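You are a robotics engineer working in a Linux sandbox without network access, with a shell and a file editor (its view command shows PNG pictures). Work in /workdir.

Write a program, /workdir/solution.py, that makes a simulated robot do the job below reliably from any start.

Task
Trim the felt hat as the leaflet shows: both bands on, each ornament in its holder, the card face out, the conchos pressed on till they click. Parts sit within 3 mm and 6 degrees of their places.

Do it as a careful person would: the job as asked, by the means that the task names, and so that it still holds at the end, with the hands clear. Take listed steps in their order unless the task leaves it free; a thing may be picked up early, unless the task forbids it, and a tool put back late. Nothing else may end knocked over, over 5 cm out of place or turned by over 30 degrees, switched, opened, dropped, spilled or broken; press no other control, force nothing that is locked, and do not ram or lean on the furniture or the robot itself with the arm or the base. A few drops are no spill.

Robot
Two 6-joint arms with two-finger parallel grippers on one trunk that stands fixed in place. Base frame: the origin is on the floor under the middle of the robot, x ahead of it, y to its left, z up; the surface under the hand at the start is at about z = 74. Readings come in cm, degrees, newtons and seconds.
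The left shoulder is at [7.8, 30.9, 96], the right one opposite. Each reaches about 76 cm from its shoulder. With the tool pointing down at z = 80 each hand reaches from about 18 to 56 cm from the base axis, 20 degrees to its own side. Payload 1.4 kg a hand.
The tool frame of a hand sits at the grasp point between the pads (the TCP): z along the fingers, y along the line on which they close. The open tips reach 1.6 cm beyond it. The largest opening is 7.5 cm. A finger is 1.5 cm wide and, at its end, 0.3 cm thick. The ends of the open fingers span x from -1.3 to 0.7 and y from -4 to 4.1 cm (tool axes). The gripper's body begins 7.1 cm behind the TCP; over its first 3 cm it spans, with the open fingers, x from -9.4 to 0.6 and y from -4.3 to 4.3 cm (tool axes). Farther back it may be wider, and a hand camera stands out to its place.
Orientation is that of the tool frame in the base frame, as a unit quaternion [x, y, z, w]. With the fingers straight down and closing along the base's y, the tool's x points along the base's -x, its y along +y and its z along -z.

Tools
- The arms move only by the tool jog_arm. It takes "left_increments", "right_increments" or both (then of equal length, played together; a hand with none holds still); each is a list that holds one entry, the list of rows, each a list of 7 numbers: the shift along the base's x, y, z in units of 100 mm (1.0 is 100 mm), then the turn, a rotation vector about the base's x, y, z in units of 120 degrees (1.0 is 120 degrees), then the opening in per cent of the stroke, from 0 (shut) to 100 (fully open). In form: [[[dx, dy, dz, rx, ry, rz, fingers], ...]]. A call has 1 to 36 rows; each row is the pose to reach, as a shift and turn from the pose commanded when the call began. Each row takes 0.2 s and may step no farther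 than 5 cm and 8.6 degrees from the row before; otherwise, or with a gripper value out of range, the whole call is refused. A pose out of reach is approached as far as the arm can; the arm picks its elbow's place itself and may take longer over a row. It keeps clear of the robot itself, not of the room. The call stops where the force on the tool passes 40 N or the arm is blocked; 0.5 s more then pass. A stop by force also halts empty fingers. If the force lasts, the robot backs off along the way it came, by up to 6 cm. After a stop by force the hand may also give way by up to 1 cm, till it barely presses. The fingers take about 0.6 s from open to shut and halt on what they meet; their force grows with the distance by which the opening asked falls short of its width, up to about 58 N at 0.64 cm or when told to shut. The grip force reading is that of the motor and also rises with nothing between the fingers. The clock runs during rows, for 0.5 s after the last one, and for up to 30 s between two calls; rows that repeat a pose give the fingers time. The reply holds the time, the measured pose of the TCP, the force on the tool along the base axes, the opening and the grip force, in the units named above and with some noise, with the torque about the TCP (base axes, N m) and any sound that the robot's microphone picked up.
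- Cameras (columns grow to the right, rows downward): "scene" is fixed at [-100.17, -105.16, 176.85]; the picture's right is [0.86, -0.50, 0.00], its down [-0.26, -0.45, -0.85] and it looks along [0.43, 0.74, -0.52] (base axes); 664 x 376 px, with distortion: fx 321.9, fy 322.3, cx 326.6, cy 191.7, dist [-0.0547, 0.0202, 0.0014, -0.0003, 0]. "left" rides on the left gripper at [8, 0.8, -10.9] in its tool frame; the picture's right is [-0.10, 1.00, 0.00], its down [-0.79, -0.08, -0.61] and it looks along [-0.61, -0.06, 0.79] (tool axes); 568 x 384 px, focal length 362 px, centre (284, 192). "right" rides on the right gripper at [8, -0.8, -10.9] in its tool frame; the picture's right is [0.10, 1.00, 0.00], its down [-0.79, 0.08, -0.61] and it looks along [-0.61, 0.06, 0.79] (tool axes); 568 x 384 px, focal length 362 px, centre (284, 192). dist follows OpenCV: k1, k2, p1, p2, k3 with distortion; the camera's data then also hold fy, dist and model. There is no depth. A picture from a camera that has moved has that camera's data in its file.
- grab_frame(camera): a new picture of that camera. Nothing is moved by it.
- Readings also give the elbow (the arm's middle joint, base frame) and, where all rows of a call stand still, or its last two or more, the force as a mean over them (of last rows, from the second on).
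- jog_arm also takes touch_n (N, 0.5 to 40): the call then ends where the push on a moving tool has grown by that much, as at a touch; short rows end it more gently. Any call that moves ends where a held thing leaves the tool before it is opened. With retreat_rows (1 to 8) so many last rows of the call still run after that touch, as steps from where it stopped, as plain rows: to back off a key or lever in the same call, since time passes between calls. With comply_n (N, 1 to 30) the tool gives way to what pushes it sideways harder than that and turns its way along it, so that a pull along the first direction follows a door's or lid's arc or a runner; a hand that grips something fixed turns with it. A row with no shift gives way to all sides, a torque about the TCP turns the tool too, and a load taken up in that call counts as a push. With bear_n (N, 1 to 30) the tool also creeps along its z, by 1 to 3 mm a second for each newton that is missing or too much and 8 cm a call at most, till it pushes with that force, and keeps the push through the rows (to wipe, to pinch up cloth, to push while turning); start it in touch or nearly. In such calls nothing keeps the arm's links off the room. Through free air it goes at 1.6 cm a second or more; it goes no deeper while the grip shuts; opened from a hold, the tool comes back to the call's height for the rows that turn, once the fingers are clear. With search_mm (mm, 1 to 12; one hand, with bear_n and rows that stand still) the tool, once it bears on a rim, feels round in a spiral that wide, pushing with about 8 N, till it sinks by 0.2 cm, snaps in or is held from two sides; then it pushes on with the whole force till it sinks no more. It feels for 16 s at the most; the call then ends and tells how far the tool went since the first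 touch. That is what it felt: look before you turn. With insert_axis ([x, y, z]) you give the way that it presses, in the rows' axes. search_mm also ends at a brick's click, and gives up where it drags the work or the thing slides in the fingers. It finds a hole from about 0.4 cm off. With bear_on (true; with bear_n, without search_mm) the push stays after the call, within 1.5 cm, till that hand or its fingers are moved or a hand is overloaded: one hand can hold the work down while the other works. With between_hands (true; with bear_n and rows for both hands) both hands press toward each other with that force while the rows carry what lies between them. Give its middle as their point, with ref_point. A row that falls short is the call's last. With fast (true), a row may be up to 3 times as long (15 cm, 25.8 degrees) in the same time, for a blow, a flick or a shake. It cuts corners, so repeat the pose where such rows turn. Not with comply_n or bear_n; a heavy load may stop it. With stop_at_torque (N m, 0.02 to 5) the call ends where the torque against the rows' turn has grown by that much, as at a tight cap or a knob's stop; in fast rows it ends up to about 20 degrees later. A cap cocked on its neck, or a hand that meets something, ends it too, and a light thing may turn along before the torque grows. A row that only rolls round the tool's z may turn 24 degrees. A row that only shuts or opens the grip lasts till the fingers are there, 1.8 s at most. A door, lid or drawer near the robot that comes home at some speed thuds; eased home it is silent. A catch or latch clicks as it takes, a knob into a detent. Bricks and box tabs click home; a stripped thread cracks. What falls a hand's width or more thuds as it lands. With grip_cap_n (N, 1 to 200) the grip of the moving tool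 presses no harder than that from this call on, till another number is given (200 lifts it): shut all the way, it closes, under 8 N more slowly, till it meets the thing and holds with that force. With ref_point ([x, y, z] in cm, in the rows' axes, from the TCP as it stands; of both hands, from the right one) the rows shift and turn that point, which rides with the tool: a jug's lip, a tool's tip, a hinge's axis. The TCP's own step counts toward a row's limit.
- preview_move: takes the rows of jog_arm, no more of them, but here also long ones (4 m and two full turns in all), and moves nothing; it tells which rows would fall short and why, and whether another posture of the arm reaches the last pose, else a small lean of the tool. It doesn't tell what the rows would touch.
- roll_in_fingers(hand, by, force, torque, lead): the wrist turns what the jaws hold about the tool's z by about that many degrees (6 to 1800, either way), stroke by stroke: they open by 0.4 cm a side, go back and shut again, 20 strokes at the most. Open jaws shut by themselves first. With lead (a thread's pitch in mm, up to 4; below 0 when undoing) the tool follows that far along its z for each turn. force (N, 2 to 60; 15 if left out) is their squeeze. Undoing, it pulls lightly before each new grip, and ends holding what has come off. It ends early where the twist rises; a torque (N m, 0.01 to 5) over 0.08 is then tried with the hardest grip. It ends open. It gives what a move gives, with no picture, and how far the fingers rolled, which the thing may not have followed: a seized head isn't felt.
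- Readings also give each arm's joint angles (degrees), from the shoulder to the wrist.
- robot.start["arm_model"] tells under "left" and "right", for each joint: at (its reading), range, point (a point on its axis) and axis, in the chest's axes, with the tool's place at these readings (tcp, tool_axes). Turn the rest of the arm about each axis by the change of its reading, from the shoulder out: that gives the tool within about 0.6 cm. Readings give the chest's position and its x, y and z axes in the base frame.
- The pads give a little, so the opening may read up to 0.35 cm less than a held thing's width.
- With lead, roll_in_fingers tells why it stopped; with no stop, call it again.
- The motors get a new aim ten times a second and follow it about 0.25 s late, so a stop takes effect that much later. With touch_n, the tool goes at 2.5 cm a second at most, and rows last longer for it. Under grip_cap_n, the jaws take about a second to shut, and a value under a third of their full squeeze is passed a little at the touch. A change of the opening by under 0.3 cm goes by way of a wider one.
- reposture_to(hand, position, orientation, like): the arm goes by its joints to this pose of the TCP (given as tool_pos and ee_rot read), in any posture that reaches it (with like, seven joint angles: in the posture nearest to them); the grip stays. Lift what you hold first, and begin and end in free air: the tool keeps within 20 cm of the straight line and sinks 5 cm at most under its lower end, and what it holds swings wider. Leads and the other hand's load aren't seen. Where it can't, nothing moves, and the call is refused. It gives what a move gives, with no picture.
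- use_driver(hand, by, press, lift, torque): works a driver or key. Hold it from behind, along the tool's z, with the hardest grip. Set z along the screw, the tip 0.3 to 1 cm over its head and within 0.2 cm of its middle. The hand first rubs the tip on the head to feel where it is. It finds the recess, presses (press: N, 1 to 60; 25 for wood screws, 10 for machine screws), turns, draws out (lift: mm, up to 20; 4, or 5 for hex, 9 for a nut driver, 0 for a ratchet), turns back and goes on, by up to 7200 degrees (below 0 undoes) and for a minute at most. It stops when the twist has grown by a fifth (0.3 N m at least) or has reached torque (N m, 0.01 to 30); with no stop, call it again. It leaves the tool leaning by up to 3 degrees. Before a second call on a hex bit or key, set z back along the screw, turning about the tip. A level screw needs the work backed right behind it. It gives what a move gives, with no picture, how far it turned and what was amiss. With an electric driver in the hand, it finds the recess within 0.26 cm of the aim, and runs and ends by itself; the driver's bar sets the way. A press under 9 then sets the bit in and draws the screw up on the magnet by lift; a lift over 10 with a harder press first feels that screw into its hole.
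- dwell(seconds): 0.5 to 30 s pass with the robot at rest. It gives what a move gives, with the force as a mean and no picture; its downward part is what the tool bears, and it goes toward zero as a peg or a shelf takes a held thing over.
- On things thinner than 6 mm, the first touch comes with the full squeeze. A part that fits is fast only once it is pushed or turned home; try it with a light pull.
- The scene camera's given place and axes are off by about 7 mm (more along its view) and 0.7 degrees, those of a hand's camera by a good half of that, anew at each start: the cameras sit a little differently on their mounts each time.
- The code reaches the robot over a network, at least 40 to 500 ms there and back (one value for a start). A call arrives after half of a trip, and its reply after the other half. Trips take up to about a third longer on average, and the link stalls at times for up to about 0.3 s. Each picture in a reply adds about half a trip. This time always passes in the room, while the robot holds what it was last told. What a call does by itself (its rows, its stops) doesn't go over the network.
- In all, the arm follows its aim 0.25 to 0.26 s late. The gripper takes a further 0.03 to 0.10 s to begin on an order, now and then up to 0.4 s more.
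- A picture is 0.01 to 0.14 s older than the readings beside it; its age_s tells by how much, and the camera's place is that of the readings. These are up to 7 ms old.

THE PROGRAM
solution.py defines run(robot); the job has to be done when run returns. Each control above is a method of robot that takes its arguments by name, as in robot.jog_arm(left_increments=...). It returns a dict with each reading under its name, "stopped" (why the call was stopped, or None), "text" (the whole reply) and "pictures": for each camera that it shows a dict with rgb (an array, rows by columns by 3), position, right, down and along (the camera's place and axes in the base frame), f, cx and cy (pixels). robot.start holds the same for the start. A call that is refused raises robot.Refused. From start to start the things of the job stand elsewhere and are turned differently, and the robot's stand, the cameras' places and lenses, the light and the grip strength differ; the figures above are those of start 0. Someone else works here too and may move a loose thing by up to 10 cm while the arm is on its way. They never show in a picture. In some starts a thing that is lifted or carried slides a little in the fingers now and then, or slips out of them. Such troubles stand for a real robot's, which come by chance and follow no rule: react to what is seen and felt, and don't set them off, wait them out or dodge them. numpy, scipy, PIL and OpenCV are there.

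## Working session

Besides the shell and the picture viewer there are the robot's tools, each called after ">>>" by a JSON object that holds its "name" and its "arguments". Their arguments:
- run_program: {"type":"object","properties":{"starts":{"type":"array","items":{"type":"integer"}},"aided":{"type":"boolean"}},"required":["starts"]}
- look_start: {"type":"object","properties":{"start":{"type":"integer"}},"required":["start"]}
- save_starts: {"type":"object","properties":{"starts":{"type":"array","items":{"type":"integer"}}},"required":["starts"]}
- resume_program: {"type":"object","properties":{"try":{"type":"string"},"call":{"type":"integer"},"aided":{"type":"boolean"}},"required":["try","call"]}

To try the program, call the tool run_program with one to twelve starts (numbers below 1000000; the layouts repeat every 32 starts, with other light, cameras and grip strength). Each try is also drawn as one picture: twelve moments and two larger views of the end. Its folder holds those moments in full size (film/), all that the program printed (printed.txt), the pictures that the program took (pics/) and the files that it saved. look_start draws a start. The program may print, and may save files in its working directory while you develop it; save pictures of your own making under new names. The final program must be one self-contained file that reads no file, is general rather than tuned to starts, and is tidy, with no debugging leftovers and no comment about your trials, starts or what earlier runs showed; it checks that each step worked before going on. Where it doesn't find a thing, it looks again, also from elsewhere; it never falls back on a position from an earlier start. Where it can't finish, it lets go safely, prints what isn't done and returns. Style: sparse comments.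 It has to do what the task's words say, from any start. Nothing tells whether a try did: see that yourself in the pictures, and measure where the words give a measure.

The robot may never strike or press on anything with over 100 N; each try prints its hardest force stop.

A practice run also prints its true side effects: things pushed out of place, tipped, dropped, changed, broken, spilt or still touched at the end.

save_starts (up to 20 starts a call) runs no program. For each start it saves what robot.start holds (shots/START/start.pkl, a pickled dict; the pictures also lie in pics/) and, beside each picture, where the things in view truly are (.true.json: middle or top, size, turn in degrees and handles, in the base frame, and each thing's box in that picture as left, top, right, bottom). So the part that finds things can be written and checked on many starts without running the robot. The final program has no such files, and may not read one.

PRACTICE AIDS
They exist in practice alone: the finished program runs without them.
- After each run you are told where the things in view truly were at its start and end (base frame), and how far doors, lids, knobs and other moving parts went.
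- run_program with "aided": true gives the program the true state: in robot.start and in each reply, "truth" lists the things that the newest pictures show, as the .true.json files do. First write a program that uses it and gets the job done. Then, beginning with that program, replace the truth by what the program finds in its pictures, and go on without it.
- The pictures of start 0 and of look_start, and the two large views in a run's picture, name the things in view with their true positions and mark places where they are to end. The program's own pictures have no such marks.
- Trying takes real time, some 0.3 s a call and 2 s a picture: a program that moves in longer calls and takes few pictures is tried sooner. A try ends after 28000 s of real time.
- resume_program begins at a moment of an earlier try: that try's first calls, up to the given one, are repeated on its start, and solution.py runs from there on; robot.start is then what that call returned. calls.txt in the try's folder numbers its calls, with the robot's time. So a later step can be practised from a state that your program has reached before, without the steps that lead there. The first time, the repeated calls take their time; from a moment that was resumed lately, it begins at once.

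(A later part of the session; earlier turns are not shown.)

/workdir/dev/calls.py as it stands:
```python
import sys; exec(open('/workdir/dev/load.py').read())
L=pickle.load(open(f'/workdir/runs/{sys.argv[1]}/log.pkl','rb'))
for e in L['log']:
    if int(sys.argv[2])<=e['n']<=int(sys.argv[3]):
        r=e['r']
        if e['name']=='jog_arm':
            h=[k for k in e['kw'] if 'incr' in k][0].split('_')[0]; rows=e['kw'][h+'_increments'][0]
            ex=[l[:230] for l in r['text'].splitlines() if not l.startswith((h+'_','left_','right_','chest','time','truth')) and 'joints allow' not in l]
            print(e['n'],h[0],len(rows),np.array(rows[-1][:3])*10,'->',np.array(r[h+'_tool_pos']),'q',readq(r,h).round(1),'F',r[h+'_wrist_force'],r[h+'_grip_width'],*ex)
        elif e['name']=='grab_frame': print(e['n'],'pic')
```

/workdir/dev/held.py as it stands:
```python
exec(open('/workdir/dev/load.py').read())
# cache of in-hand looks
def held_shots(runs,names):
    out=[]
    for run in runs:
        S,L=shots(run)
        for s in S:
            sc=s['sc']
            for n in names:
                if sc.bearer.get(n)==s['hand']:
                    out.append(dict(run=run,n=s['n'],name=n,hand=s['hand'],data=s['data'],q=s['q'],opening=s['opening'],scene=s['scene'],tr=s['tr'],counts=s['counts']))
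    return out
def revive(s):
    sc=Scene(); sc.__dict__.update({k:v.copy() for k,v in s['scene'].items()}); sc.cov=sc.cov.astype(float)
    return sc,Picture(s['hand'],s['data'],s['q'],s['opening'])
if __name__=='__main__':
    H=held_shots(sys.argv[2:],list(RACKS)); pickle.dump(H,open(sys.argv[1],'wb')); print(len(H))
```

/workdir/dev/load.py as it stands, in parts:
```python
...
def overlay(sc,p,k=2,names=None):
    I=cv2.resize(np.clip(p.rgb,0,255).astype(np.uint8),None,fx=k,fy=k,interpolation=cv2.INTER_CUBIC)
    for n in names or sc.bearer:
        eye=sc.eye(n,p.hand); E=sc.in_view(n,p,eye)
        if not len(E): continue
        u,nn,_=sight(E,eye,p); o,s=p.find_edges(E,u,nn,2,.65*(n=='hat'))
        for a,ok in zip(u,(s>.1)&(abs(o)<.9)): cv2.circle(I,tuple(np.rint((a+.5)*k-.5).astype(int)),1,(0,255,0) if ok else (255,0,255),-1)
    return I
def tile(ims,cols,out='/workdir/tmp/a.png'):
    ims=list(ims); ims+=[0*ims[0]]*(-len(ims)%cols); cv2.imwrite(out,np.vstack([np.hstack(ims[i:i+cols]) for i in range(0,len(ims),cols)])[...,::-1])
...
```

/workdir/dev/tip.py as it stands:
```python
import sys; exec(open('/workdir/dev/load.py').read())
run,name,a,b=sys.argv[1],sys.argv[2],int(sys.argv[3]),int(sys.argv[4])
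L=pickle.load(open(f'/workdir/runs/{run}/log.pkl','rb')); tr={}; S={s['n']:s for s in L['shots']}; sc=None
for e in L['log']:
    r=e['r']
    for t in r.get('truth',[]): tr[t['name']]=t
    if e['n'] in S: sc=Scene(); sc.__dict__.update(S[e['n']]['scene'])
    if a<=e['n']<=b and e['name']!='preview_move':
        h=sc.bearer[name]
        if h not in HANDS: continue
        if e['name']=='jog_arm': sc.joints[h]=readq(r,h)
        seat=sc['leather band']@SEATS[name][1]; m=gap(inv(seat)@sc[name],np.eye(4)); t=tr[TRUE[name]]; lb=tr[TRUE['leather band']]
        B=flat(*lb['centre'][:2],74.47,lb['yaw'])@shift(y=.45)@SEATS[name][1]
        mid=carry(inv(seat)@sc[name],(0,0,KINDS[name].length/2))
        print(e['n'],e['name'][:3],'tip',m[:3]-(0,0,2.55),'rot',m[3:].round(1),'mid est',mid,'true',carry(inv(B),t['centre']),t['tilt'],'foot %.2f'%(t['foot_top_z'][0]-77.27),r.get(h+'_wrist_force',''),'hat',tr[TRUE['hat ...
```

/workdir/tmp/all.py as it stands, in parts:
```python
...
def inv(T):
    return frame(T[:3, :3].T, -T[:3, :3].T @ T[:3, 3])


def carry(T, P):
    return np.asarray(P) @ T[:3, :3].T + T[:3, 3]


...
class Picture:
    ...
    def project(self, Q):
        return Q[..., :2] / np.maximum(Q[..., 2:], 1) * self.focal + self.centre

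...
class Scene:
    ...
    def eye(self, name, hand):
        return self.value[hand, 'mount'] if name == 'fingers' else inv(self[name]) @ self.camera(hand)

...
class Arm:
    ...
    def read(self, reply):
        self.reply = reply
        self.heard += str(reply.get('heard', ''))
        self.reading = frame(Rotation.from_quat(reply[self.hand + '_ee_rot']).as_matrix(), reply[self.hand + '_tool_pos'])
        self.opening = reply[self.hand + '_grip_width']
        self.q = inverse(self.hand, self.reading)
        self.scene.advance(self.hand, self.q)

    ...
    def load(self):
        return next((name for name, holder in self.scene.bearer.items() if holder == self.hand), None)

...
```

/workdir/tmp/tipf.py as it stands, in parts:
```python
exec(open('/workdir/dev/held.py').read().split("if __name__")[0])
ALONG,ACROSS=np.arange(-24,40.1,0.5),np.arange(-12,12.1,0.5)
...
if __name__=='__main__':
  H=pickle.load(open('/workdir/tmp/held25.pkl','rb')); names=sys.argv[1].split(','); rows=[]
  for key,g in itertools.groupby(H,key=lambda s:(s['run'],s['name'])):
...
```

View /workdir/tmp/a.png

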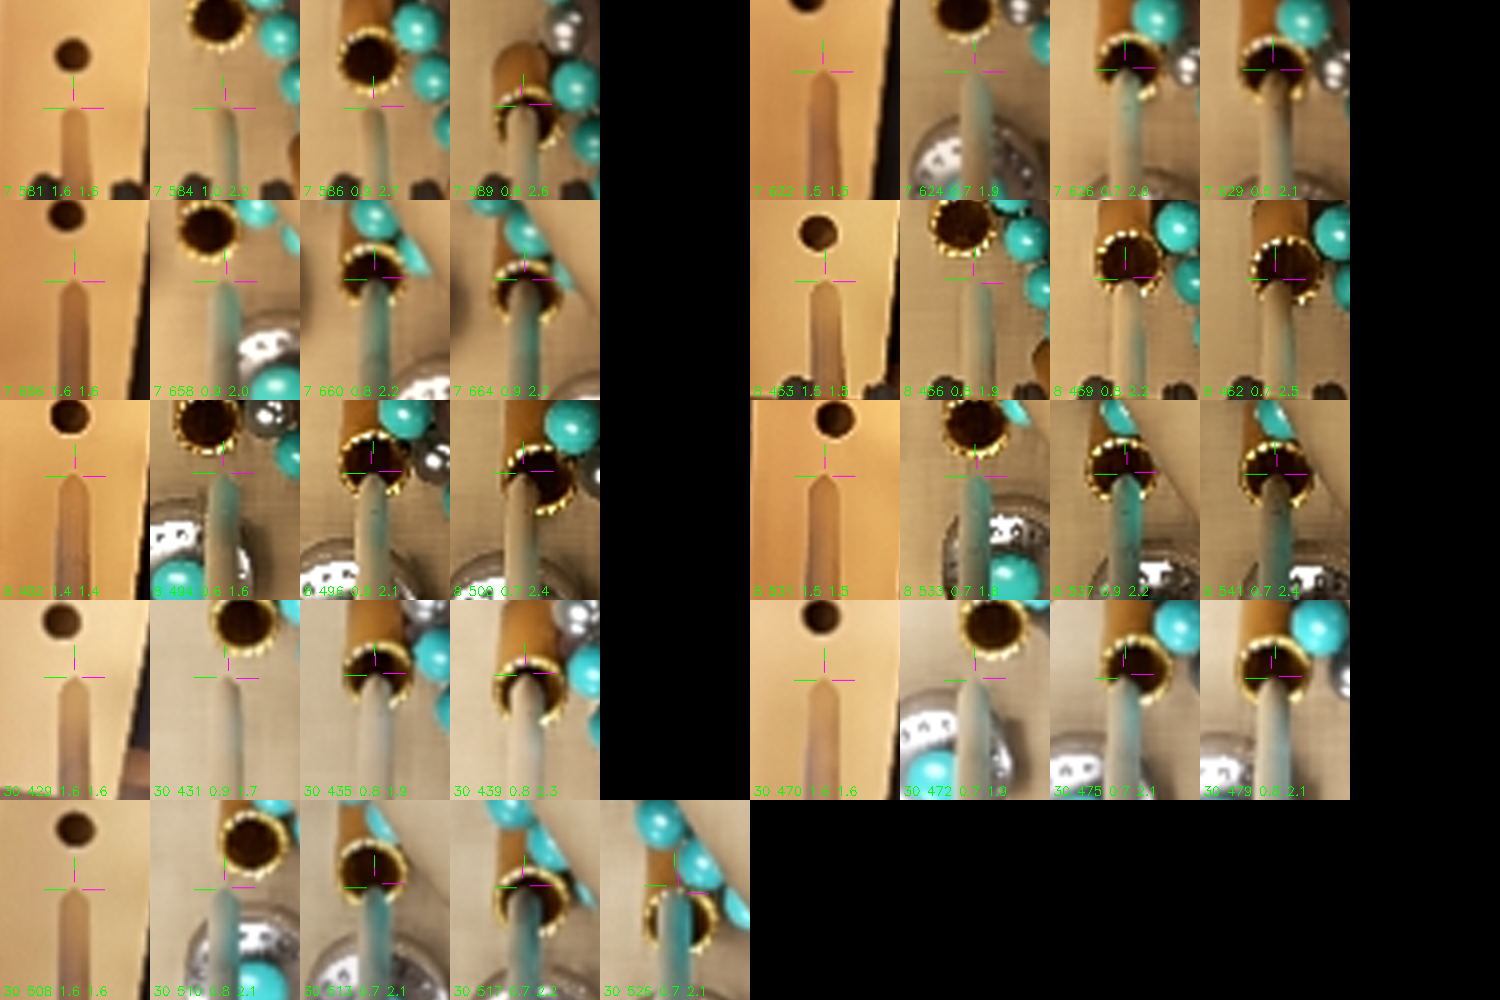

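View /workdir/tmp/b.png

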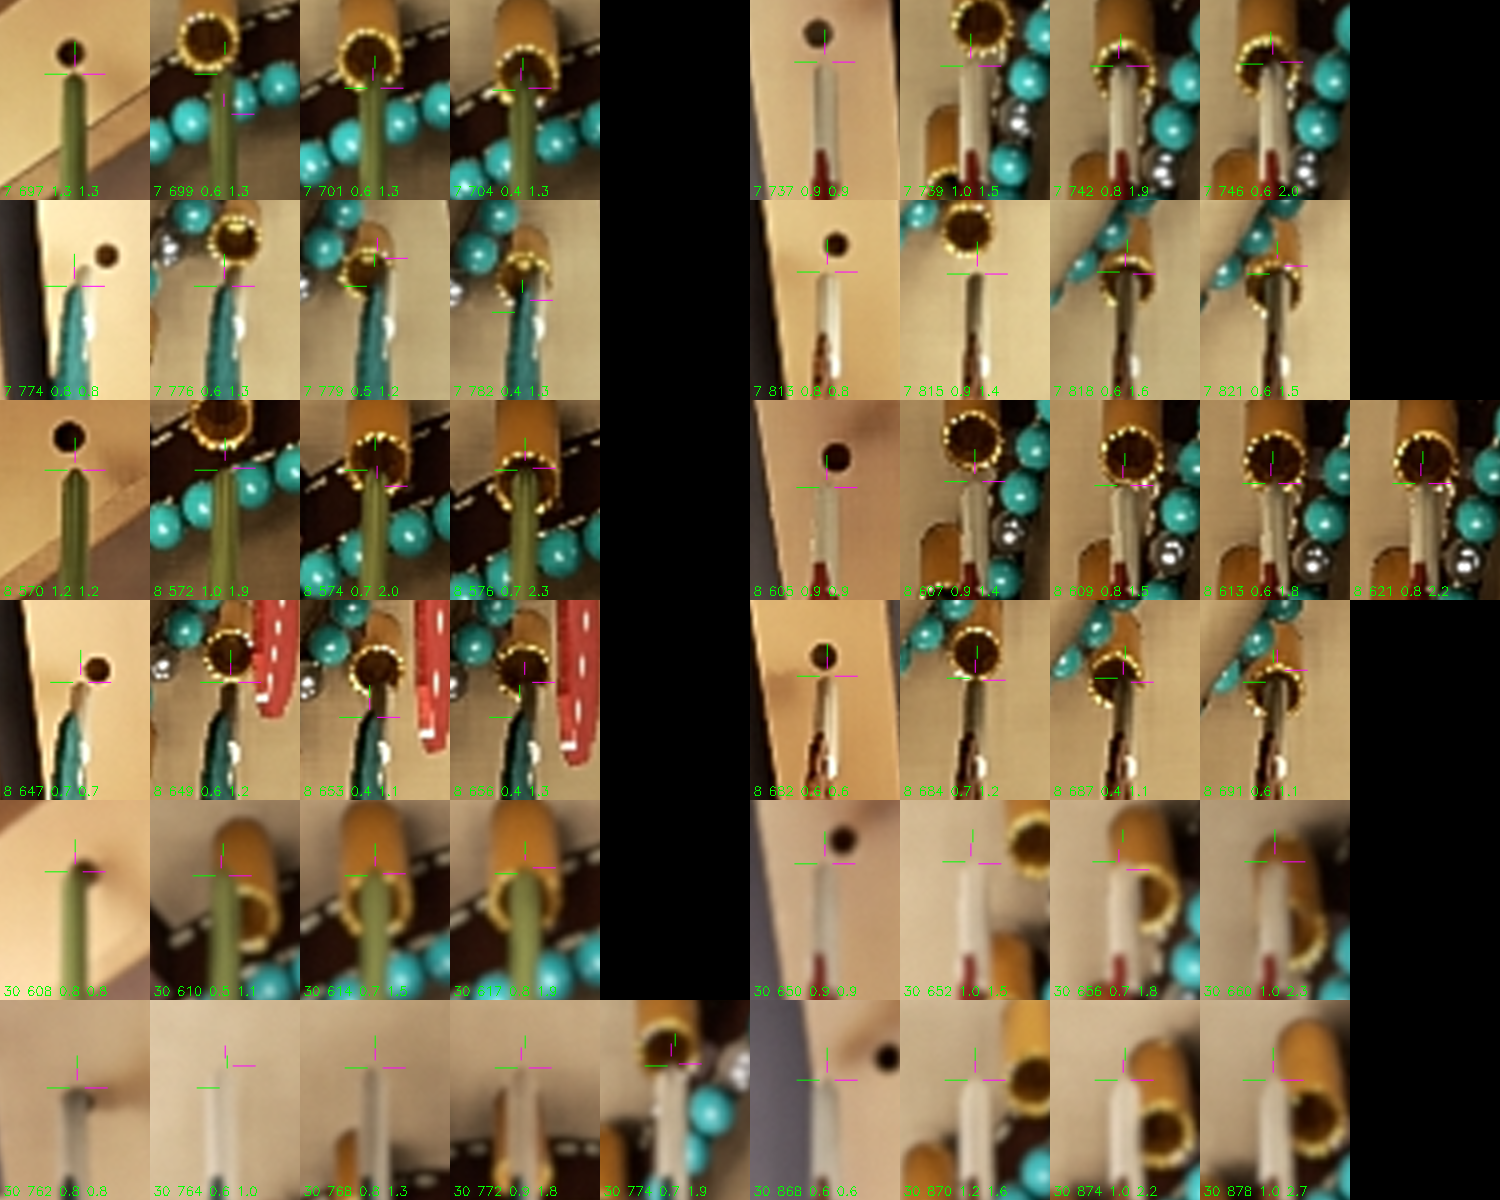

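```bash
cd /workdir && export OMP_NUM_THREADS=1; grep -h -E " card" runs/025_start{3,7,8,30}/trace.txt | grep -v take | cut -c1-200; cat > tmp/v3.py <<'E'
exec(open('/workdir/dev/held.py').read().split("if __name__")[0])
H=pickle.load(open('/workdir/tmp/held25.pkl','rb')); rows=[]
for key,g in itertools.groupby(H,key=lambda s:(s['run'],s['name'])):
    if key[1]!='card': continue
    ims=[]
    g=list(g)
    for s in g[:7]:
        sc,p=revive(s); u=p.project(carry(inv(sc.eye(s['name'],s['hand'])),np.array([0,0,0.]))); k=2
        I=overlay(sc,p,k,['card'])
        I=cv2.getRectSubPix(I,(220,300),tuple(map(float,(u+.5+(0,20))*k-.5)))
        cv2.putText(I,'%s %d'%(key[0][9:],s['n']),(3,15),0,.45,(0,255,0),1); ims.append(I)
    rows+=ims+[0*ims[0]]*(7-len(ims))
tile(rows,7)
E
python3 tmp/v3.py
```

```text
[104 276s] rack card leather 18/22 pick bo 42/49 card 37/40 hat 48/62 | [22.5   4.49  3.3 ] 5.00 2 74.80
[107 276s] plan card 4.98 -0.00 10.00 | [22.5   4.49  3.3 ] 5.00 2 74.80
[116 292s] grip card 0.06 [-0.06 -0.01  0.12 -0.16  0.07  0.  ] | [22.51  4.59  3.3 ] 5.00 2 74.80
[120 302s] look card leather 9/16 card 8/16 hat 0/21 | [ 1.08 -9.35  7.2 ] 0.00 9 78.40
[122 304s] look card leather 9/14 card 9/16 hat 0/21 | [ 0.98 -9.34  6.1 ] 0.00 10 77.30
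[126 307s] look card leather 10/13 card 8/16 hat 0/21 | [ 0.99 -9.24  5.7 ] 0.00 10 76.90
[131 313s] dip card [0.6  1.33] [  0.73   0.02   2.5   -0.63 -11.09   0.15] | [ 1.   -9.14  5.7 ] 1.00 12 76.90
[136 316s] look card leather 6/13 card 8/16 hat 0/21 | [ 1.09 -9.25  5.7 ] 1.00 11 76.90
[141 322s] dip card [0.57 1.3 ] [  0.87   0.05   2.48  -1.31 -11.11  -0.  ] | [ 1.1  -9.15  5.7 ] 1.00 12 76.90
[146 326s] look card leather 7/13 card 9/16 hat 0/21 | [ 1.19 -9.25  5.7 ] 1.00 11 76.90
[151 331s] dip card [0.57 1.3 ] [  0.94   0.01   2.48  -0.89 -11.11  -0.06] | [ 1.2  -9.15  5.7 ] 1.00 12 76.90
[156 335s] look card leather 6/13 card 13/16 hat 10/21 | [ 1.2  -9.15  5.7 ] 0.00 12 76.90
[161 340s] dip card [0.61 1.33] [  1.     0.19   2.51  -0.39 -10.98   0.17] | [ 1.2  -9.15  5.7 ] 1.00 12 76.90
[166 344s] look card leather 0/13 card 13/16 hat 10/21 | [ 1.19 -9.25  5.7 ] 0.00 12 76.90
[171 349s] dip card [0.58 1.29] [  0.92   0.11   2.48  -0.45 -10.75   0.31] | [ 1.19 -9.25  5.7 ] 1.00 11 76.90
[176 353s] look card leather 11/16 card 0/16 hat 0/20 | [ 0.03 -9.36  4.9 ] 1.00 8 76.10
[180 358s] dip card [-0.91 -0.32] [ 0.03 -0.3   0.93 -0.81 -8.98 -0.45] | [ 0.19 -9.46  4.1 ] 0.00 3 75.40
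[181 359s] slid card [-0.92 -0.35] [-0.34 -0.1   0.91 -0.3  -8.54 -0.25] | [ 0.4  -9.35  4.  ] 2.00 3 75.40
[182 360s] sink card [-1.04 -0.49] [-0.28 -0.06  0.77 -0.29 -8.36 -0.41] | [ 0.3  -9.45  4.  ] 2.00 3 75.40
[183 360s] look card leather 0/14 hat 12/18 | [ 0.3  -9.45  4.  ] 2.00 3 75.40
[186 363s] look card leather 21/29 card 0/11 hat 13/19 | [ 0.7  -9.35  3.4 ] 0.00 5 74.80
[188 364s] look card leather 19/29 card 0/11 hat 12/18 | [ 0.7  -9.45  3.4 ] 0.00 5 74.80
[190 366s] look card leather 20/29 card 0/11 hat 12/19 | [ 0.6  -9.45  3.4 ] 0.00 5 74.80
[190 366s] release card [ 0.49  0.05  0.17  0.14 -0.93  2.27] | [ 0.6  -9.45  3.4 ] 0.00 5 74.80
[196 378s] check card feather 40/41 leather 117/144 pick bo 16/16 card 42/47 hat 72/92 [-0.02 -0.01  0.09  1.91 -0.45  0.09] | [ 0.4  -9.55  3.3 ] 0.00 3 74.80
[196 378s] DONE card | [ 0.4  -9.55  3.3 ] 0.00 3 74.80
[97 251s] rack card pick bo 44/49 card 38/40 hat 36/45 | [25.48  6.23  3.3 ] -7.00 2 74.80
[100 251s] plan card 3.76 -0.00 15.00 | [25.48  6.23  3.3 ] -7.00 2 74.80
[110 266s] grip card 0.01 [-0.07 -0.01 -0.09  0.48 -0.17  0.02] | [25.49  6.33  3.3 ] -5.00 1 74.80
[114 277s] look card leather 42/60 card 10/18 hat 12/23 | [ 1.01 -9.82  7.2 ] 0.00 10 78.50
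[118 280s] look card leather 30/47 card 0/18 hat 12/23 | [ 0.63 -9.5   5.9 ] 0.00 10 77.10
[121 282s] look card leather 26/36 card 0/20 hat 13/22 | [ 0.22 -9.57  5.4 ] -3.00 6 76.70
[126 286s] dip card [-0.22  0.44] [ 0.48  0.    1.65 -0.6  -9.97  0.24] | [ 0.09 -9.36  4.8 ] -2.00 4 76.20
[127 287s] slid card [-0.19  0.46] [ 0.26 -0.2   1.68 -0.83 -9.95 -0.12] | [ 0.09 -9.36  4.8 ] -2.00 4 76.20
[128 288s] sink card [-0.25  0.32] [ 0.38 -0.06  1.57 -0.52 -8.64 -0.5 ] | [ 0.09 -9.36  4.8 ] -2.00 3 76.20
[129 289s] sink card [-0.24  0.09] [ 0.34 -0.05  1.46 -0.26 -4.92 -0.53] | [ 0.29 -9.37  4.7 ] -2.00 1 76.20
[130 290s] sink card [-0.13 -0.02] [ 0.31 -0.03  1.47 -0.21 -1.68 -0.69] | [ 0.49 -9.37  4.8 ] -2.00 4 76.20
[135 293s] look card feather 10/18 leather 26/42 card 17/20 hat 12/23 | [ 0.15 -9.25  5.4 ] 0.00 2 76.90
[140 297s] dip card [0.29 0.8 ] [ 0.43  0.13  2.08  0.76 -7.6  -0.75] | [ 0.15 -9.25  5.5 ] -2.00 3 76.90
[145 301s] look card feather 10/15 leather 21/36 card 0/10 hat 12/24 | [ 0.25 -9.26  5.5 ] -2.00 3 76.90
[150 306s] dip card [0.35 0.85] [ 0.41 -0.01  2.14  0.98 -7.61  0.03] | [ 0.24 -9.46  5.5 ] -3.00 4 76.90
[155 309s] look card feather 9/13 leather 28/45 card 7/10 hat 10/21 | [ 0.54 -9.76  5.5 ] -3.00 4 76.90
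[160 313s] dip card [-0.48  0.09] [ 0.62  0.03  1.34  0.53 -8.55 -0.18] | [ 0.34 -9.46  4.6 ] -3.00 4 76.00
[161 314s] slid card [-0.42  0.12] [-0.13 -0.16  1.39  1.18 -8.15  0.12] | [ 0.26 -9.45  4.6 ] -1.00 4 76.00
[162 315s] sink card [-0.96 -0.46] [-0.01 -0.07  0.83  0.19 -7.66 -0.37] | [ 0.26 -9.45  4.1 ] -1.00 4 75.50
[163 315s] look card feather 6/8 leather 0/29 hat 13/21 | [ 0.26 -9.45  4.1 ] -1.00 3 75.50
[167 319s] look card feather 18/23 leather 17/28 card 6/10 hat 17/23 | [ 0.61 -9.33  3.5 ] -1.00 3 74.90
[167 319s] release card [  1.45  -0.04   1.22  -1.25 -12.92   1.55] | [ 0.61 -9.33  3.5 ] -1.00 3 74.90
[173 330s] check card feather 43/45 leather 120/169 pick bo 18/18 card 52/54 hat 74/98 [-0.06 -0.02  0.14 -0.75 -0.58 -1.87] | [ 0.42 -9.54  3.3 ] -1.00 1 74.80
[173 330s] DONE card | [ 0.42 -9.54  3.3 ] -1.00 1 74.80
[101 320s] rack card leather 16/23 pick bo 40/49 card 37/40 hat 53/61 | [21.96  3.79  3.3 ] 2.00 2 74.80
[101 320s] plan card 3.49 -0.00 30.00 | [21.96  3.79  3.3 ] 2.00 2 74.80
[113 342s] grip card 0.05 [-0.02 -0.01 -0.01  0.35 -0.09  0.12] | [21.96  3.89  3.4 ] 4.00 1 74.90
[117 353s] look card feather 0/69 leather 33/47 card 12/20 hat 20/28 | [ 1.28 -9.7   7.5 ] 0.00 10 78.70
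[119 356s] look card feather 0/59 leather 31/43 card 14/20 hat 22/28 | [ 0.68 -9.58  6.3 ] 1.00 9 77.50
[121 358s] look card feather 0/46 leather 34/47 card 11/20 hat 18/26 | [ 0.68 -9.58  5.4 ] 1.00 10 76.70
[126 365s] dip card [-0.4   0.16] [ 0.44  0.01  1.42 -0.79 -8.53  0.7 ] | [ 0.49 -9.37  4.8 ] 1.00 10 76.00
[127 366s] slid card [-0.31  0.25] [-0.33 -0.11  1.51 -0.08 -8.46  0.51] | [-0.11 -9.45  4.8 ] 1.00 10 76.00
[128 367s] sink card [-0.61 -0.09] [-0.18  0.07  1.19 -0.76 -7.84  0.1 ] | [-0.01 -9.36  4.5 ] 1.00 9 75.70
[129 368s] sink card [-0.95 -0.64] [ 0.13 -0.07  0.74 -0.71 -4.71  0.25] | [ 0.23 -9.37  4.  ] 0.00 6 75.30
[130 368s] look card feather 0/69 leather 20/33 hat 12/25 | [ 0.03 -9.36  4.1 ] 0.00 6 75.40
[134 373s] look card feather 0/77 leather 20/35 hat 14/27 | [ 0.39 -9.37  3.5 ] -1.00 2 75.00
[136 375s] look card feather 0/79 leather 20/34 hat 16/27 | [ 0.29 -9.37  3.5 ] -2.00 2 75.00
[138 378s] look card feather 0/78 leather 18/35 hat 18/27 | [ 0.29 -9.37  3.6 ] -1.00 2 75.00
[138 378s] release card [-0.24  0.04  0.21 -1.02 -0.15 -1.02] | [ 0.29 -9.37  3.6 ] -1.00 2 75.00
[144 391s] check card feather 30/33 leather 141/168 pick bo 24/24 card 41/47 hat 92/126 [ 0.01 -0.02  0.09  1.63  0.08  0.37] | [ 0.54 -9.56  3.3 ] 0.00 4 74.80
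[144 391s] DONE card | [ 0.54 -9.56  3.3 ] 0.00 4 74.80
[96 267s] rack card leather 31/41 pick bo 40/47 card 38/40 hat 59/69 | [22.81  1.06  3.3 ] -1.00 2 74.80
[96 267s] plan card 3.09 -0.00 30.00 | [22.81  1.06  3.3 ] -1.00 2 74.80
[105 284s] grip card 0.05 [ 0.1  -0.    0.13 -0.02 -0.25  0.22] | [22.82  1.16  3.3 ] 1.00 1 74.80
[109 293s] look card feather 32/64 leather 31/39 card 18/20 hat 21/27 | [ 1.32 -9.73  7.4 ] 1.00 9 78.60
[113 297s] look card feather 0/47 leather 32/42 card 13/20 hat 16/25 | [ 0.83 -9.51  6.2 ] 1.00 10 77.40
[116 300s] look card feather 0/39 leather 30/38 card 12/20 hat 13/24 | [ 0.83 -9.51  5.5 ] 1.00 10 76.70
[120 305s] dip card [-0.27  0.3 ] [ 0.44  0.03  1.56 -0.45 -8.63  0.55] | [ 0.73 -9.4   4.8 ] 2.00 10 76.10
[121 306s] slid card [-0.2   0.37] [-0.38 -0.07  1.62  0.14 -8.72  0.68] | [-0.07 -9.46  4.9 ] 2.00 10 76.10
[122 307s] sink card [-0.64 -0.11] [ 0.02  0.12  1.17 -0.69 -8.02 -0.12] | [ 0.23 -9.37  4.4 ] 1.00 10 75.70
[123 308s] sink card [-0.95 -0.65] [ 0.13 -0.01  0.74 -0.5  -4.58 -0.04] | [ 0.38 -9.4   4.  ] 0.00 6 75.30
[124 308s] look card feather 0/54 leather 19/32 hat 14/24 | [ 0.28 -9.39  4.  ] 0.00 6 75.30
[125 310s] release card [ 0.09  0.01  0.14 -0.55 -1.36 -0.23] | [ 0.52 -9.43  3.4 ] -1.00 3 74.80
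[131 320s] check card feather 34/36 leather 125/166 pick bo 9/9 card 48/59 hat 84/122 [ 0.09 -0.03  0.21 -1.94  0.82  0.62] | [ 0.64 -9.24  3.3 ] 0.00 3 74.80
[131 320s] DONE card | [ 0.64 -9.24  3.3 ] 0.00 3 74.80
```

View /workdir/tmp/a.png

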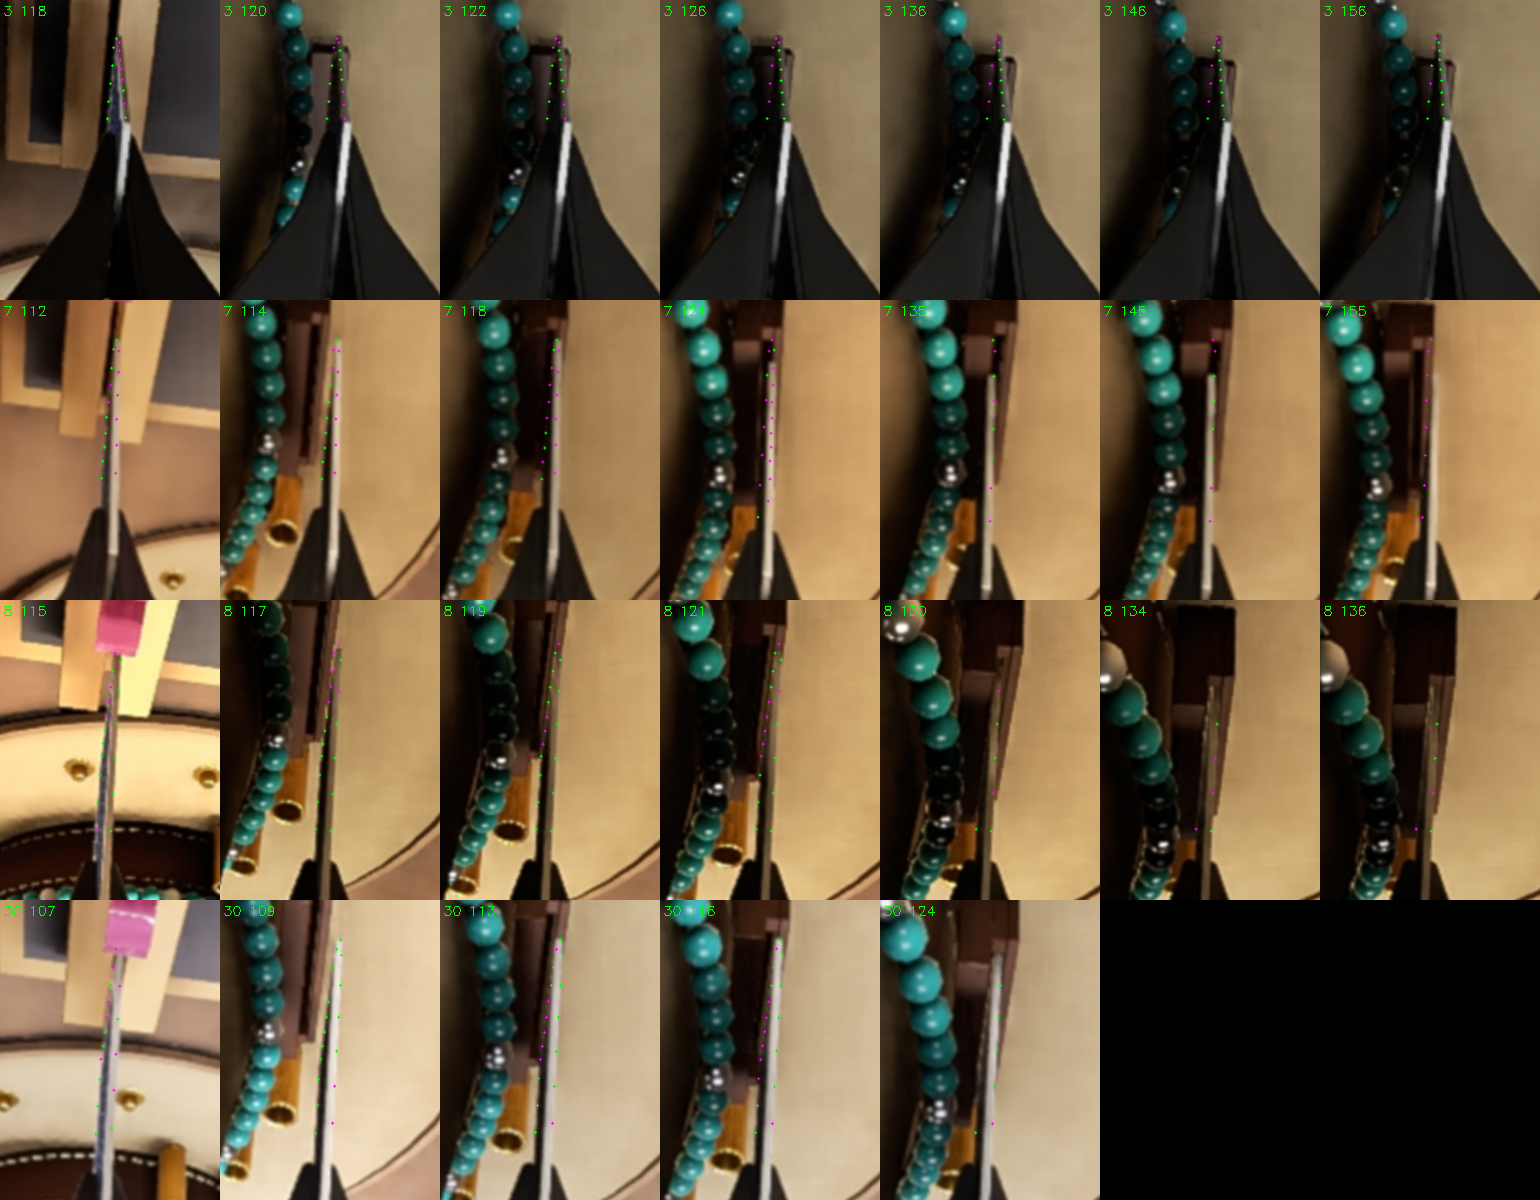

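```bash
cd /workdir && export OMP_NUM_THREADS=1; python3 dev/tip.py 025_start7 card 113 127 | cut -c1-170; python3 dev/calls.py 025_start7 113 127; python3 dev/tip.py 025_start3 card 119 133 | cut -c1-170;  python3 dev/calls.py 025_start3 119 133; python3 dev/tip.py 025_start3 card 170 180 | cut -c1-170
```

```text
113 jog tip [ 0.95 -0.5   1.68] rot [-0.3 -8.9  0.3] mid est [ 0.49 -0.49  7.19] true [ 0.36 -0.38  6.98] 10 foot 1.23 [-0.8, 1.5, 1.9] hat [38.0, -7.3] -87.0
114 gra tip [ 1.08 -0.5   1.67] rot [-0.4 -9.2  0.7] mid est [ 0.6  -0.48  7.18] true [ 0.36 -0.38  6.98] 10 foot 1.23  hat [38.0, -7.3] -87.0
115 jog tip [ 0.81 -0.41  0.36] rot [-0.9 -9.4  0.5] mid est [ 0.32 -0.36  5.87] true [ 0.17 -0.27  5.68] 10 foot -0.17 [-1.3, -1.4, 1.8] hat [38.0, -7.3] -87.0
116 jog tip [ 0.56 -0.13  0.35] rot [-0.3 -8.9  0.3] mid est [ 0.1  -0.12  5.86] true [-0.02 -0.05  5.68] 10 foot -0.17 [0.3, -0.2, 0.1] hat [38.0, -7.3] -87.0
117 jog tip [ 0.53 -0.16  0.36] rot [-0.3 -8.9  0.1] mid est [ 0.07 -0.15  5.87] true [-0.02 -0.05  5.68] 10 foot -0.17 [0.8, 0.5, -0.6] hat [38.0, -7.3] -87.0
118 gra tip [ 0.6  -0.11  0.34] rot [-0.2 -9.   0.3] mid est [ 0.12 -0.1   5.85] true [-0.02 -0.05  5.68] 10 foot -0.17  hat [38.0, -7.3] -87.0
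119 jog tip [ 0.49 -0.16 -0.05] rot [ 0.1 -6.4 -2.5] mid est [ 0.15 -0.16  5.48] true [-0.03 -0.15  5.28] 7 foot -0.47 [2.6, 4.0, -1.1] hat [38.0, -7.3] -87.0
120 jog tip [ 0.06 -0.03 -0.2 ] rot [ 0.4 -5.3 -3.1] mid est [-0.22 -0.05  5.33] true [-0.42 -0.13  5.18] 6 foot -0.57 [-2.4, -2.6, 2.0] hat [38.0, -7.3] -87.0
121 gra tip [ 0.62 -0.15 -0.27] rot [-0.8 -9.6  0.1] mid est [ 0.12 -0.11  5.23] true [-0.42 -0.13  5.18] 6 foot -0.57  hat [38.0, -7.3] -87.0
122 jog tip [ 0.38 -0.02 -0.35] rot [-1.6 -8.1  0.5] mid est [-0.04  0.06  5.17] true [-0.52 -0.02  5.08] 5 foot -0.57 [-0.4, 1.8, -0.9] hat [38.0, -7.3] -87.0
123 jog tip [ 0.24 -0.05 -0.34] rot [-1.7 -7.8  1. ] mid est [-0.17  0.03  5.18] true [-0.72 -0.01  5.08] 4 foot -0.57 [-0.3, 1.0, -0.3] hat [38.0, -7.3] -87.0
124 jog tip [ 0.22 -0.04 -0.35] rot [-1.6 -7.7  1. ] mid est [-0.18  0.04  5.18] true [-0.72 -0.01  5.08] 4 foot -0.57 [-1.1, -1.1, -0.6] hat [38.0, -7.3] -87.0
125 jog tip [ 0.23 -0.   -0.87] rot [-1.8 -8.   1. ] mid est [-0.19  0.09  4.65] true [-0.55  0.09  4.58] 4 foot -1.07 [-1.3, -0.9, 4.2] hat [38.0, -7.3] -88.0
126 jog tip [ 0.22  0.01 -0.88] rot [-1.7 -8.   1. ] mid est [-0.2   0.1   4.64] true [-0.55  0.09  4.58] 4 foot -1.07 [-2.3, -1.5, 4.2] hat [38.0, -7.3] -88.0
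127 jog tip [ 0.01 -0.18 -0.86] rot [-1.9 -8.   0.6] mid est [-0.41 -0.08  4.66] true [-0.55  0.09  4.58] 4 foot -1.07 [-1.0, -2.0, 3.8] hat [38.0, -7.3] -88.0
113 r 34 [-17.9   23.67  -2.12] -> [28.03 -8.41 83.94] q [ 48.2  18.4 115.7  41.8   3.8  45.6] F [-0.8, 1.5, 1.9] 0.01
114 pic
115 r 1 [ 0.16  0.95 -1.04] -> [28.15 -8.12 82.63] q [ 48.2  20.9 115.7  39.8   4.   45.2] F [-1.3, -1.4, 1.8] 0.01
116 r 1 [0.39 0.13 0.56] -> [28.36 -7.9  82.63] q [ 48.3  20.8 115.7  38.9   3.9  45.1] F [0.3, -0.2, 0.1] 0.01
117 r 1 [-0.45 -0.45  0.04] -> [28.33 -7.87 82.64] q [ 48.3  20.8 115.7  39.    3.9  44.8] F [0.8, 0.5, -0.6] 0.01
118 pic
119 r 1 [ 0.29  0.58 -0.17] -> [28.27 -8.   82.29] q [ 47.3  19.3 118.7  35.2   5.2  42.9] F [2.6, 4.0, -1.1] 0.01
120 r 1 [-0.15  0.13 -0.95] -> [28.35 -7.66 82.15] q [ 47.3  19.3 119.   33.9   5.7  42.3] F [-2.4, -2.6, 2.0] 0.01
121 pic
122 r 1 [0.65 0.32 0.56] -> [28.54 -7.54 82.1 ] q [ 46.4  19.4 118.9  33.5   7.5  43.3] F [-0.4, 1.8, -0.9] 0.01
123 r 1 [-0.13  0.16 -0.02] -> [28.51 -7.43 82.11] q [ 46.4  19.4 118.9  33.5   7.9  43.8] F [-0.3, 1.0, -0.3] 0.01
124 r 1 [ 0.13 -0.1   0.02] -> [28.51 -7.42 82.11] q [ 46.4  19.3 119.   33.3   7.9  43.7] F [-1.1, -1.1, -0.6] 0.01
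125 r 1 [-0.2  -0.14 -1.21] -> [28.57 -7.4  81.58] q [ 46.4  20.4 119.   32.7   7.9  43.8] F [-1.3, -0.9, 4.2] 0.01
126 r 1 [ 0.03 -0.01 -0.21] -> [28.57 -7.39 81.57] q [ 46.4  20.3 119.1  32.5   7.7  43.7] F [-2.3, -1.5, 4.2] 0.01
127 r 1 [-0.34  0.72  0.15] -> [28.39 -7.19 81.59] q [ 46.8  20.4 118.9  32.6   7.8  43. ] F [-1.0, -2.0, 3.8] 0.01
119 jog tip [ 0.85 -0.16  1.65] rot [ 0.1 -8.6 -0. ] mid est [ 0.4  -0.17  7.17] true [0.54 0.08 6.98] 10 foot 1.13 [-2.1, -4.4, 1.1] hat [36.1, -14.0] -86.0
120 gra tip [ 0.82 -0.19  1.56] rot [ 0.  -8.8 -0.2] mid est [ 0.36 -0.19  7.07] true [0.44 0.09 6.98] 9 foot 1.13  hat [36.1, -14.0] -86.0
121 jog tip [ 0.79 -0.29  0.52] rot [-0.4 -9.5 -0.1] mid est [ 0.29 -0.27  6.03] true [ 0.43 -0.01  5.98] 10 foot 0.13 [0.8, -1.5, 1.2] hat [36.1, -14.0] -86.0
122 gra tip [ 0.73 -0.27  0.52] rot [-0.4 -9.5 -0.1] mid est [ 0.24 -0.25  6.03] true [0.34 0.09 5.88] 10 foot 0.03  hat [36.1, -14.0] -86.0
123 jog tip [ 0.56 -0.14  0.02] rot [-0.4 -9.3 -0.2] mid est [ 0.07 -0.11  5.53] true [0.25 0.2  5.48] 10 foot -0.37 [-0.4, -1.4, 5.7] hat [36.1, -14.0] -86.0
124 jog tip [ 0.62 -0.13  0.02] rot [-0.3 -9.4 -0.5] mid est [ 0.13 -0.11  5.53] true [0.34 0.09 5.48] 10 foot -0.37 [-1.9, -2.4, 4.6] hat [36.1, -14.0] -86.0
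125 jog tip [ 0.66 -0.12  0.01] rot [-0.3 -9.6 -0.4] mid est [ 0.15 -0.1   5.52] true [0.35 0.19 5.48] 10 foot -0.37 [-2.1, -2.2, 5.2] hat [36.1, -14.0] -86.0
126 gra tip [ 0.69 -0.18  0.02] rot [-0.5 -9.7 -0.4] mid est [ 0.18 -0.15  5.53] true [0.35 0.19 5.48] 10 foot -0.37  hat [36.1, -14.0] -86.0
127 jog tip [ 0.65 -0.13  0.02] rot [-0.6 -9.7 -0.1] mid est [ 0.14 -0.1   5.53] true [0.35 0.19 5.48] 10 foot -0.37 [-1.7, -1.0, 5.2] hat [36.1, -14.0] -86.0
128 jog tip [ 0.66 -0.12  0.01] rot [-0.5 -9.8 -0. ] mid est [ 0.15 -0.09  5.52] true [0.35 0.19 5.48] 10 foot -0.37 [-1.2, -2.9, 7.2] hat [36.1, -14.0] -86.0
129 jog tip [ 0.71 -0.09  0.01] rot [ -0.3 -10.   -0. ] mid est [ 0.19 -0.07  5.52] true [0.35 0.19 5.48] 10 foot -0.37 [-1.7, -3.3, 6.5] hat [36.1, -14.0] -86.0
130 jog tip [ 0.7  -0.01 -0.06] rot [ -0.6 -10.5   0.3] mid est [0.15 0.03 5.44] true [0.36 0.29 5.48] 11 foot -0.37 [-1.8, -1.4, 10.3] hat [36.1, -14.0] -86.0
131 jog tip [ 0.72  0.01 -0.05] rot [ -0.7 -11.1   0.1] mid est [0.15 0.04 5.44] true [0.36 0.29 5.48] 12 foot -0.37 [-2.4, -2.4, 12.2] hat [36.1, -14.0] -86.0
132 jog tip [0.75 0.01 0.06] rot [ -0.7 -11.3   0. ] mid est [0.17 0.05 5.55] true [0.36 0.29 5.48] 12 foot -0.37 [0.6, 0.6, 3.7] hat [36.1, -14.0] -86.0
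133 jog tip [ 0.82 -0.05  0.09] rot [  0.  -10.4   0.1] mid est [ 0.27 -0.05  5.59] true [0.45 0.18 5.48] 11 foot -0.37 [1.9, 3.5, 1.8] hat [36.1, -14.0] -86.0
119 r 29 [-16.02  22.14  -2.  ] -> [ 26.35 -14.59  84.13] q [ 52.9  22.3 117.2  52.2 -15.   38.6] F [-2.1, -4.4, 1.1] 0.06
120 pic
121 r 1 [-0.31 -0.22 -1.3 ] -> [ 26.28 -14.49  83.07] q [ 53.2  24.5 117.2  50.8 -15.   38.3] F [0.8, -1.5, 1.2] 0.06
122 pic
123 r 1 [ 0.09  0.05 -0.82] -> [ 26.4  -14.32  82.57] q [ 53.2  25.4 117.   49.9 -14.9  38.3] F [-0.4, -1.4, 5.7] 0.06
124 r 1 [ 0.1  -0.09  0.01] -> [ 26.4  -14.37  82.57] q [ 53.1  25.4 117.1  49.9 -15.   38. ] F [-1.9, -2.4, 4.6] 0.06
125 r 1 [-0.05  0.11 -0.11] -> [ 26.42 -14.39  82.56] q [ 53.1  25.6 117.   50.  -15.1  38.1] F [-2.1, -2.2, 5.2] 0.06
126 pic
127 r 1 [ 0.35  0.06 -0.08] -> [ 26.47 -14.35  82.56] q [ 53.1  25.6 116.9  50.  -15.2  38.4] F [-1.7, -1.0, 5.2] 0.06
128 r 1 [-0.05  0.   -0.05] -> [ 26.47 -14.35  82.55] q [ 53.2  25.7 116.9  49.9 -15.3  38.4] F [-1.2, -2.9, 7.2] 0.06
129 r 1 [ 0.01  0.01 -0.04] -> [ 26.49 -14.38  82.55] q [ 53.3  25.7 117.   49.9 -15.5  38.3] F [-1.7, -3.3, 6.5] 0.06
130 r 1 [-0.15  0.15 -0.72] -> [ 26.59 -14.31  82.46] q [ 53.3  26.5 116.2  50.4 -15.7  38.5] F [-1.8, -1.4, 10.3] 0.06
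131 r 1 [-0.03  0.05 -0.21] -> [ 26.6  -14.28  82.46] q [ 53.4  27.  115.7  50.9 -15.9  38.1] F [-2.4, -2.4, 12.2] 0.06
132 r 1 [0.2  0.47 1.34] -> [ 26.61 -14.29  82.56] q [ 53.4  27.1 115.4  51.4 -16.   38. ] F [0.6, 0.6, 3.7] 0.06
133 r 1 [-0.3  -0.6   0.39] -> [ 26.49 -14.44  82.62] q [ 53.5  25.7 117.   50.  -16.   38.1] F [1.9, 3.5, 1.8] 0.06
170 jog tip [ 0.92  0.17 -0.06] rot [ -0.8 -11.3   0. ] mid est [0.33 0.22 5.44] true [0.45 0.18 5.48] 12 foot -0.37 [-1.6, -2.7, 13.4] hat [36.1, -14.0] -86.0
171 jog tip [ 0.94  0.15 -0.06] rot [ -0.4 -10.8   0.3] mid est [0.38 0.17 5.43] true [0.55 0.18 5.48] 11 foot -0.37 [1.4, 4.1, 13.8] hat [36.1, -14.0] -86.0
172 jog tip [0.87 0.09 0.01] rot [ -0.  -10.8   0. ] mid est [0.3  0.09 5.5 ] true [0.55 0.18 5.48] 12 foot -0.37 [0.4, -3.6, 5.4] hat [36.1, -14.0] -86.0
173 jog tip [ 0.92  0.06 -0.03] rot [ -0.1 -10.9  -0.2] mid est [0.35 0.06 5.47] true [0.54 0.08 5.48] 12 foot -0.37 [-0.6, -2.5, 7.3] hat [36.1, -14.0] -86.0
174 jog tip [0.92 0.06 0.01] rot [ -0.1 -10.9  -0. ] mid est [0.35 0.06 5.51] true [0.54 0.08 5.48] 12 foot -0.37 [-0.8, -0.9, 6.5] hat [36.1, -14.0] -86.0
175 jog tip [-0.41 -0.05 -0.75] rot [-0.7 -7.7 -0.8] mid est [-0.81 -0.    4.77] true [-0.61  0.09  4.68] 8 foot -1.17 [-0.7, -0.4, 2.1] hat [36.1, -14.0] -87.0
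176 gra tip [-0.31 -0.11 -0.76] rot [-0.9 -7.8 -0.6] mid est [-0.71 -0.06  4.76] true [-0.61  0.09  4.68] 8 foot -1.17  hat [36.1, -14.0] -87.0
177 jog tip [-0.52 -0.26 -0.98] rot [-0.6 -3.1 -2. ] mid est [-0.69 -0.22  4.57] true [-0.36 -0.02  4.38] 3 foot -1.27 [0.5, 2.1, -0.8] hat [36.1, -14.0] -88.0
178 jog tip [-0.65 -0.21 -0.88] rot [-0.6 -2.9 -1.7] mid est [-0.8  -0.18  4.66] true [-0.46 -0.01  4.48] 3 foot -1.17 [3.3, 4.1, -2.7] hat [36.1, -14.0] -88.0
179 jog tip [-0.64 -0.23 -0.87] rot [-0.5 -3.  -1.7] mid est [-0.8  -0.2   4.67] true [-0.46 -0.01  4.48] 3 foot -1.17 [2.0, 1.5, -2.0] hat [36.1, -14.0] -88.0
180 jog tip [-0.65 -0.29 -1.57] rot [-0.7 -3.2 -2.2] mid est [-0.82 -0.25  3.97] true [-0.46 -0.01  3.88] 3 foot -1.87 [-1.1, -0.6, 1.3] hat [36.1, -14.0] -88.0
```

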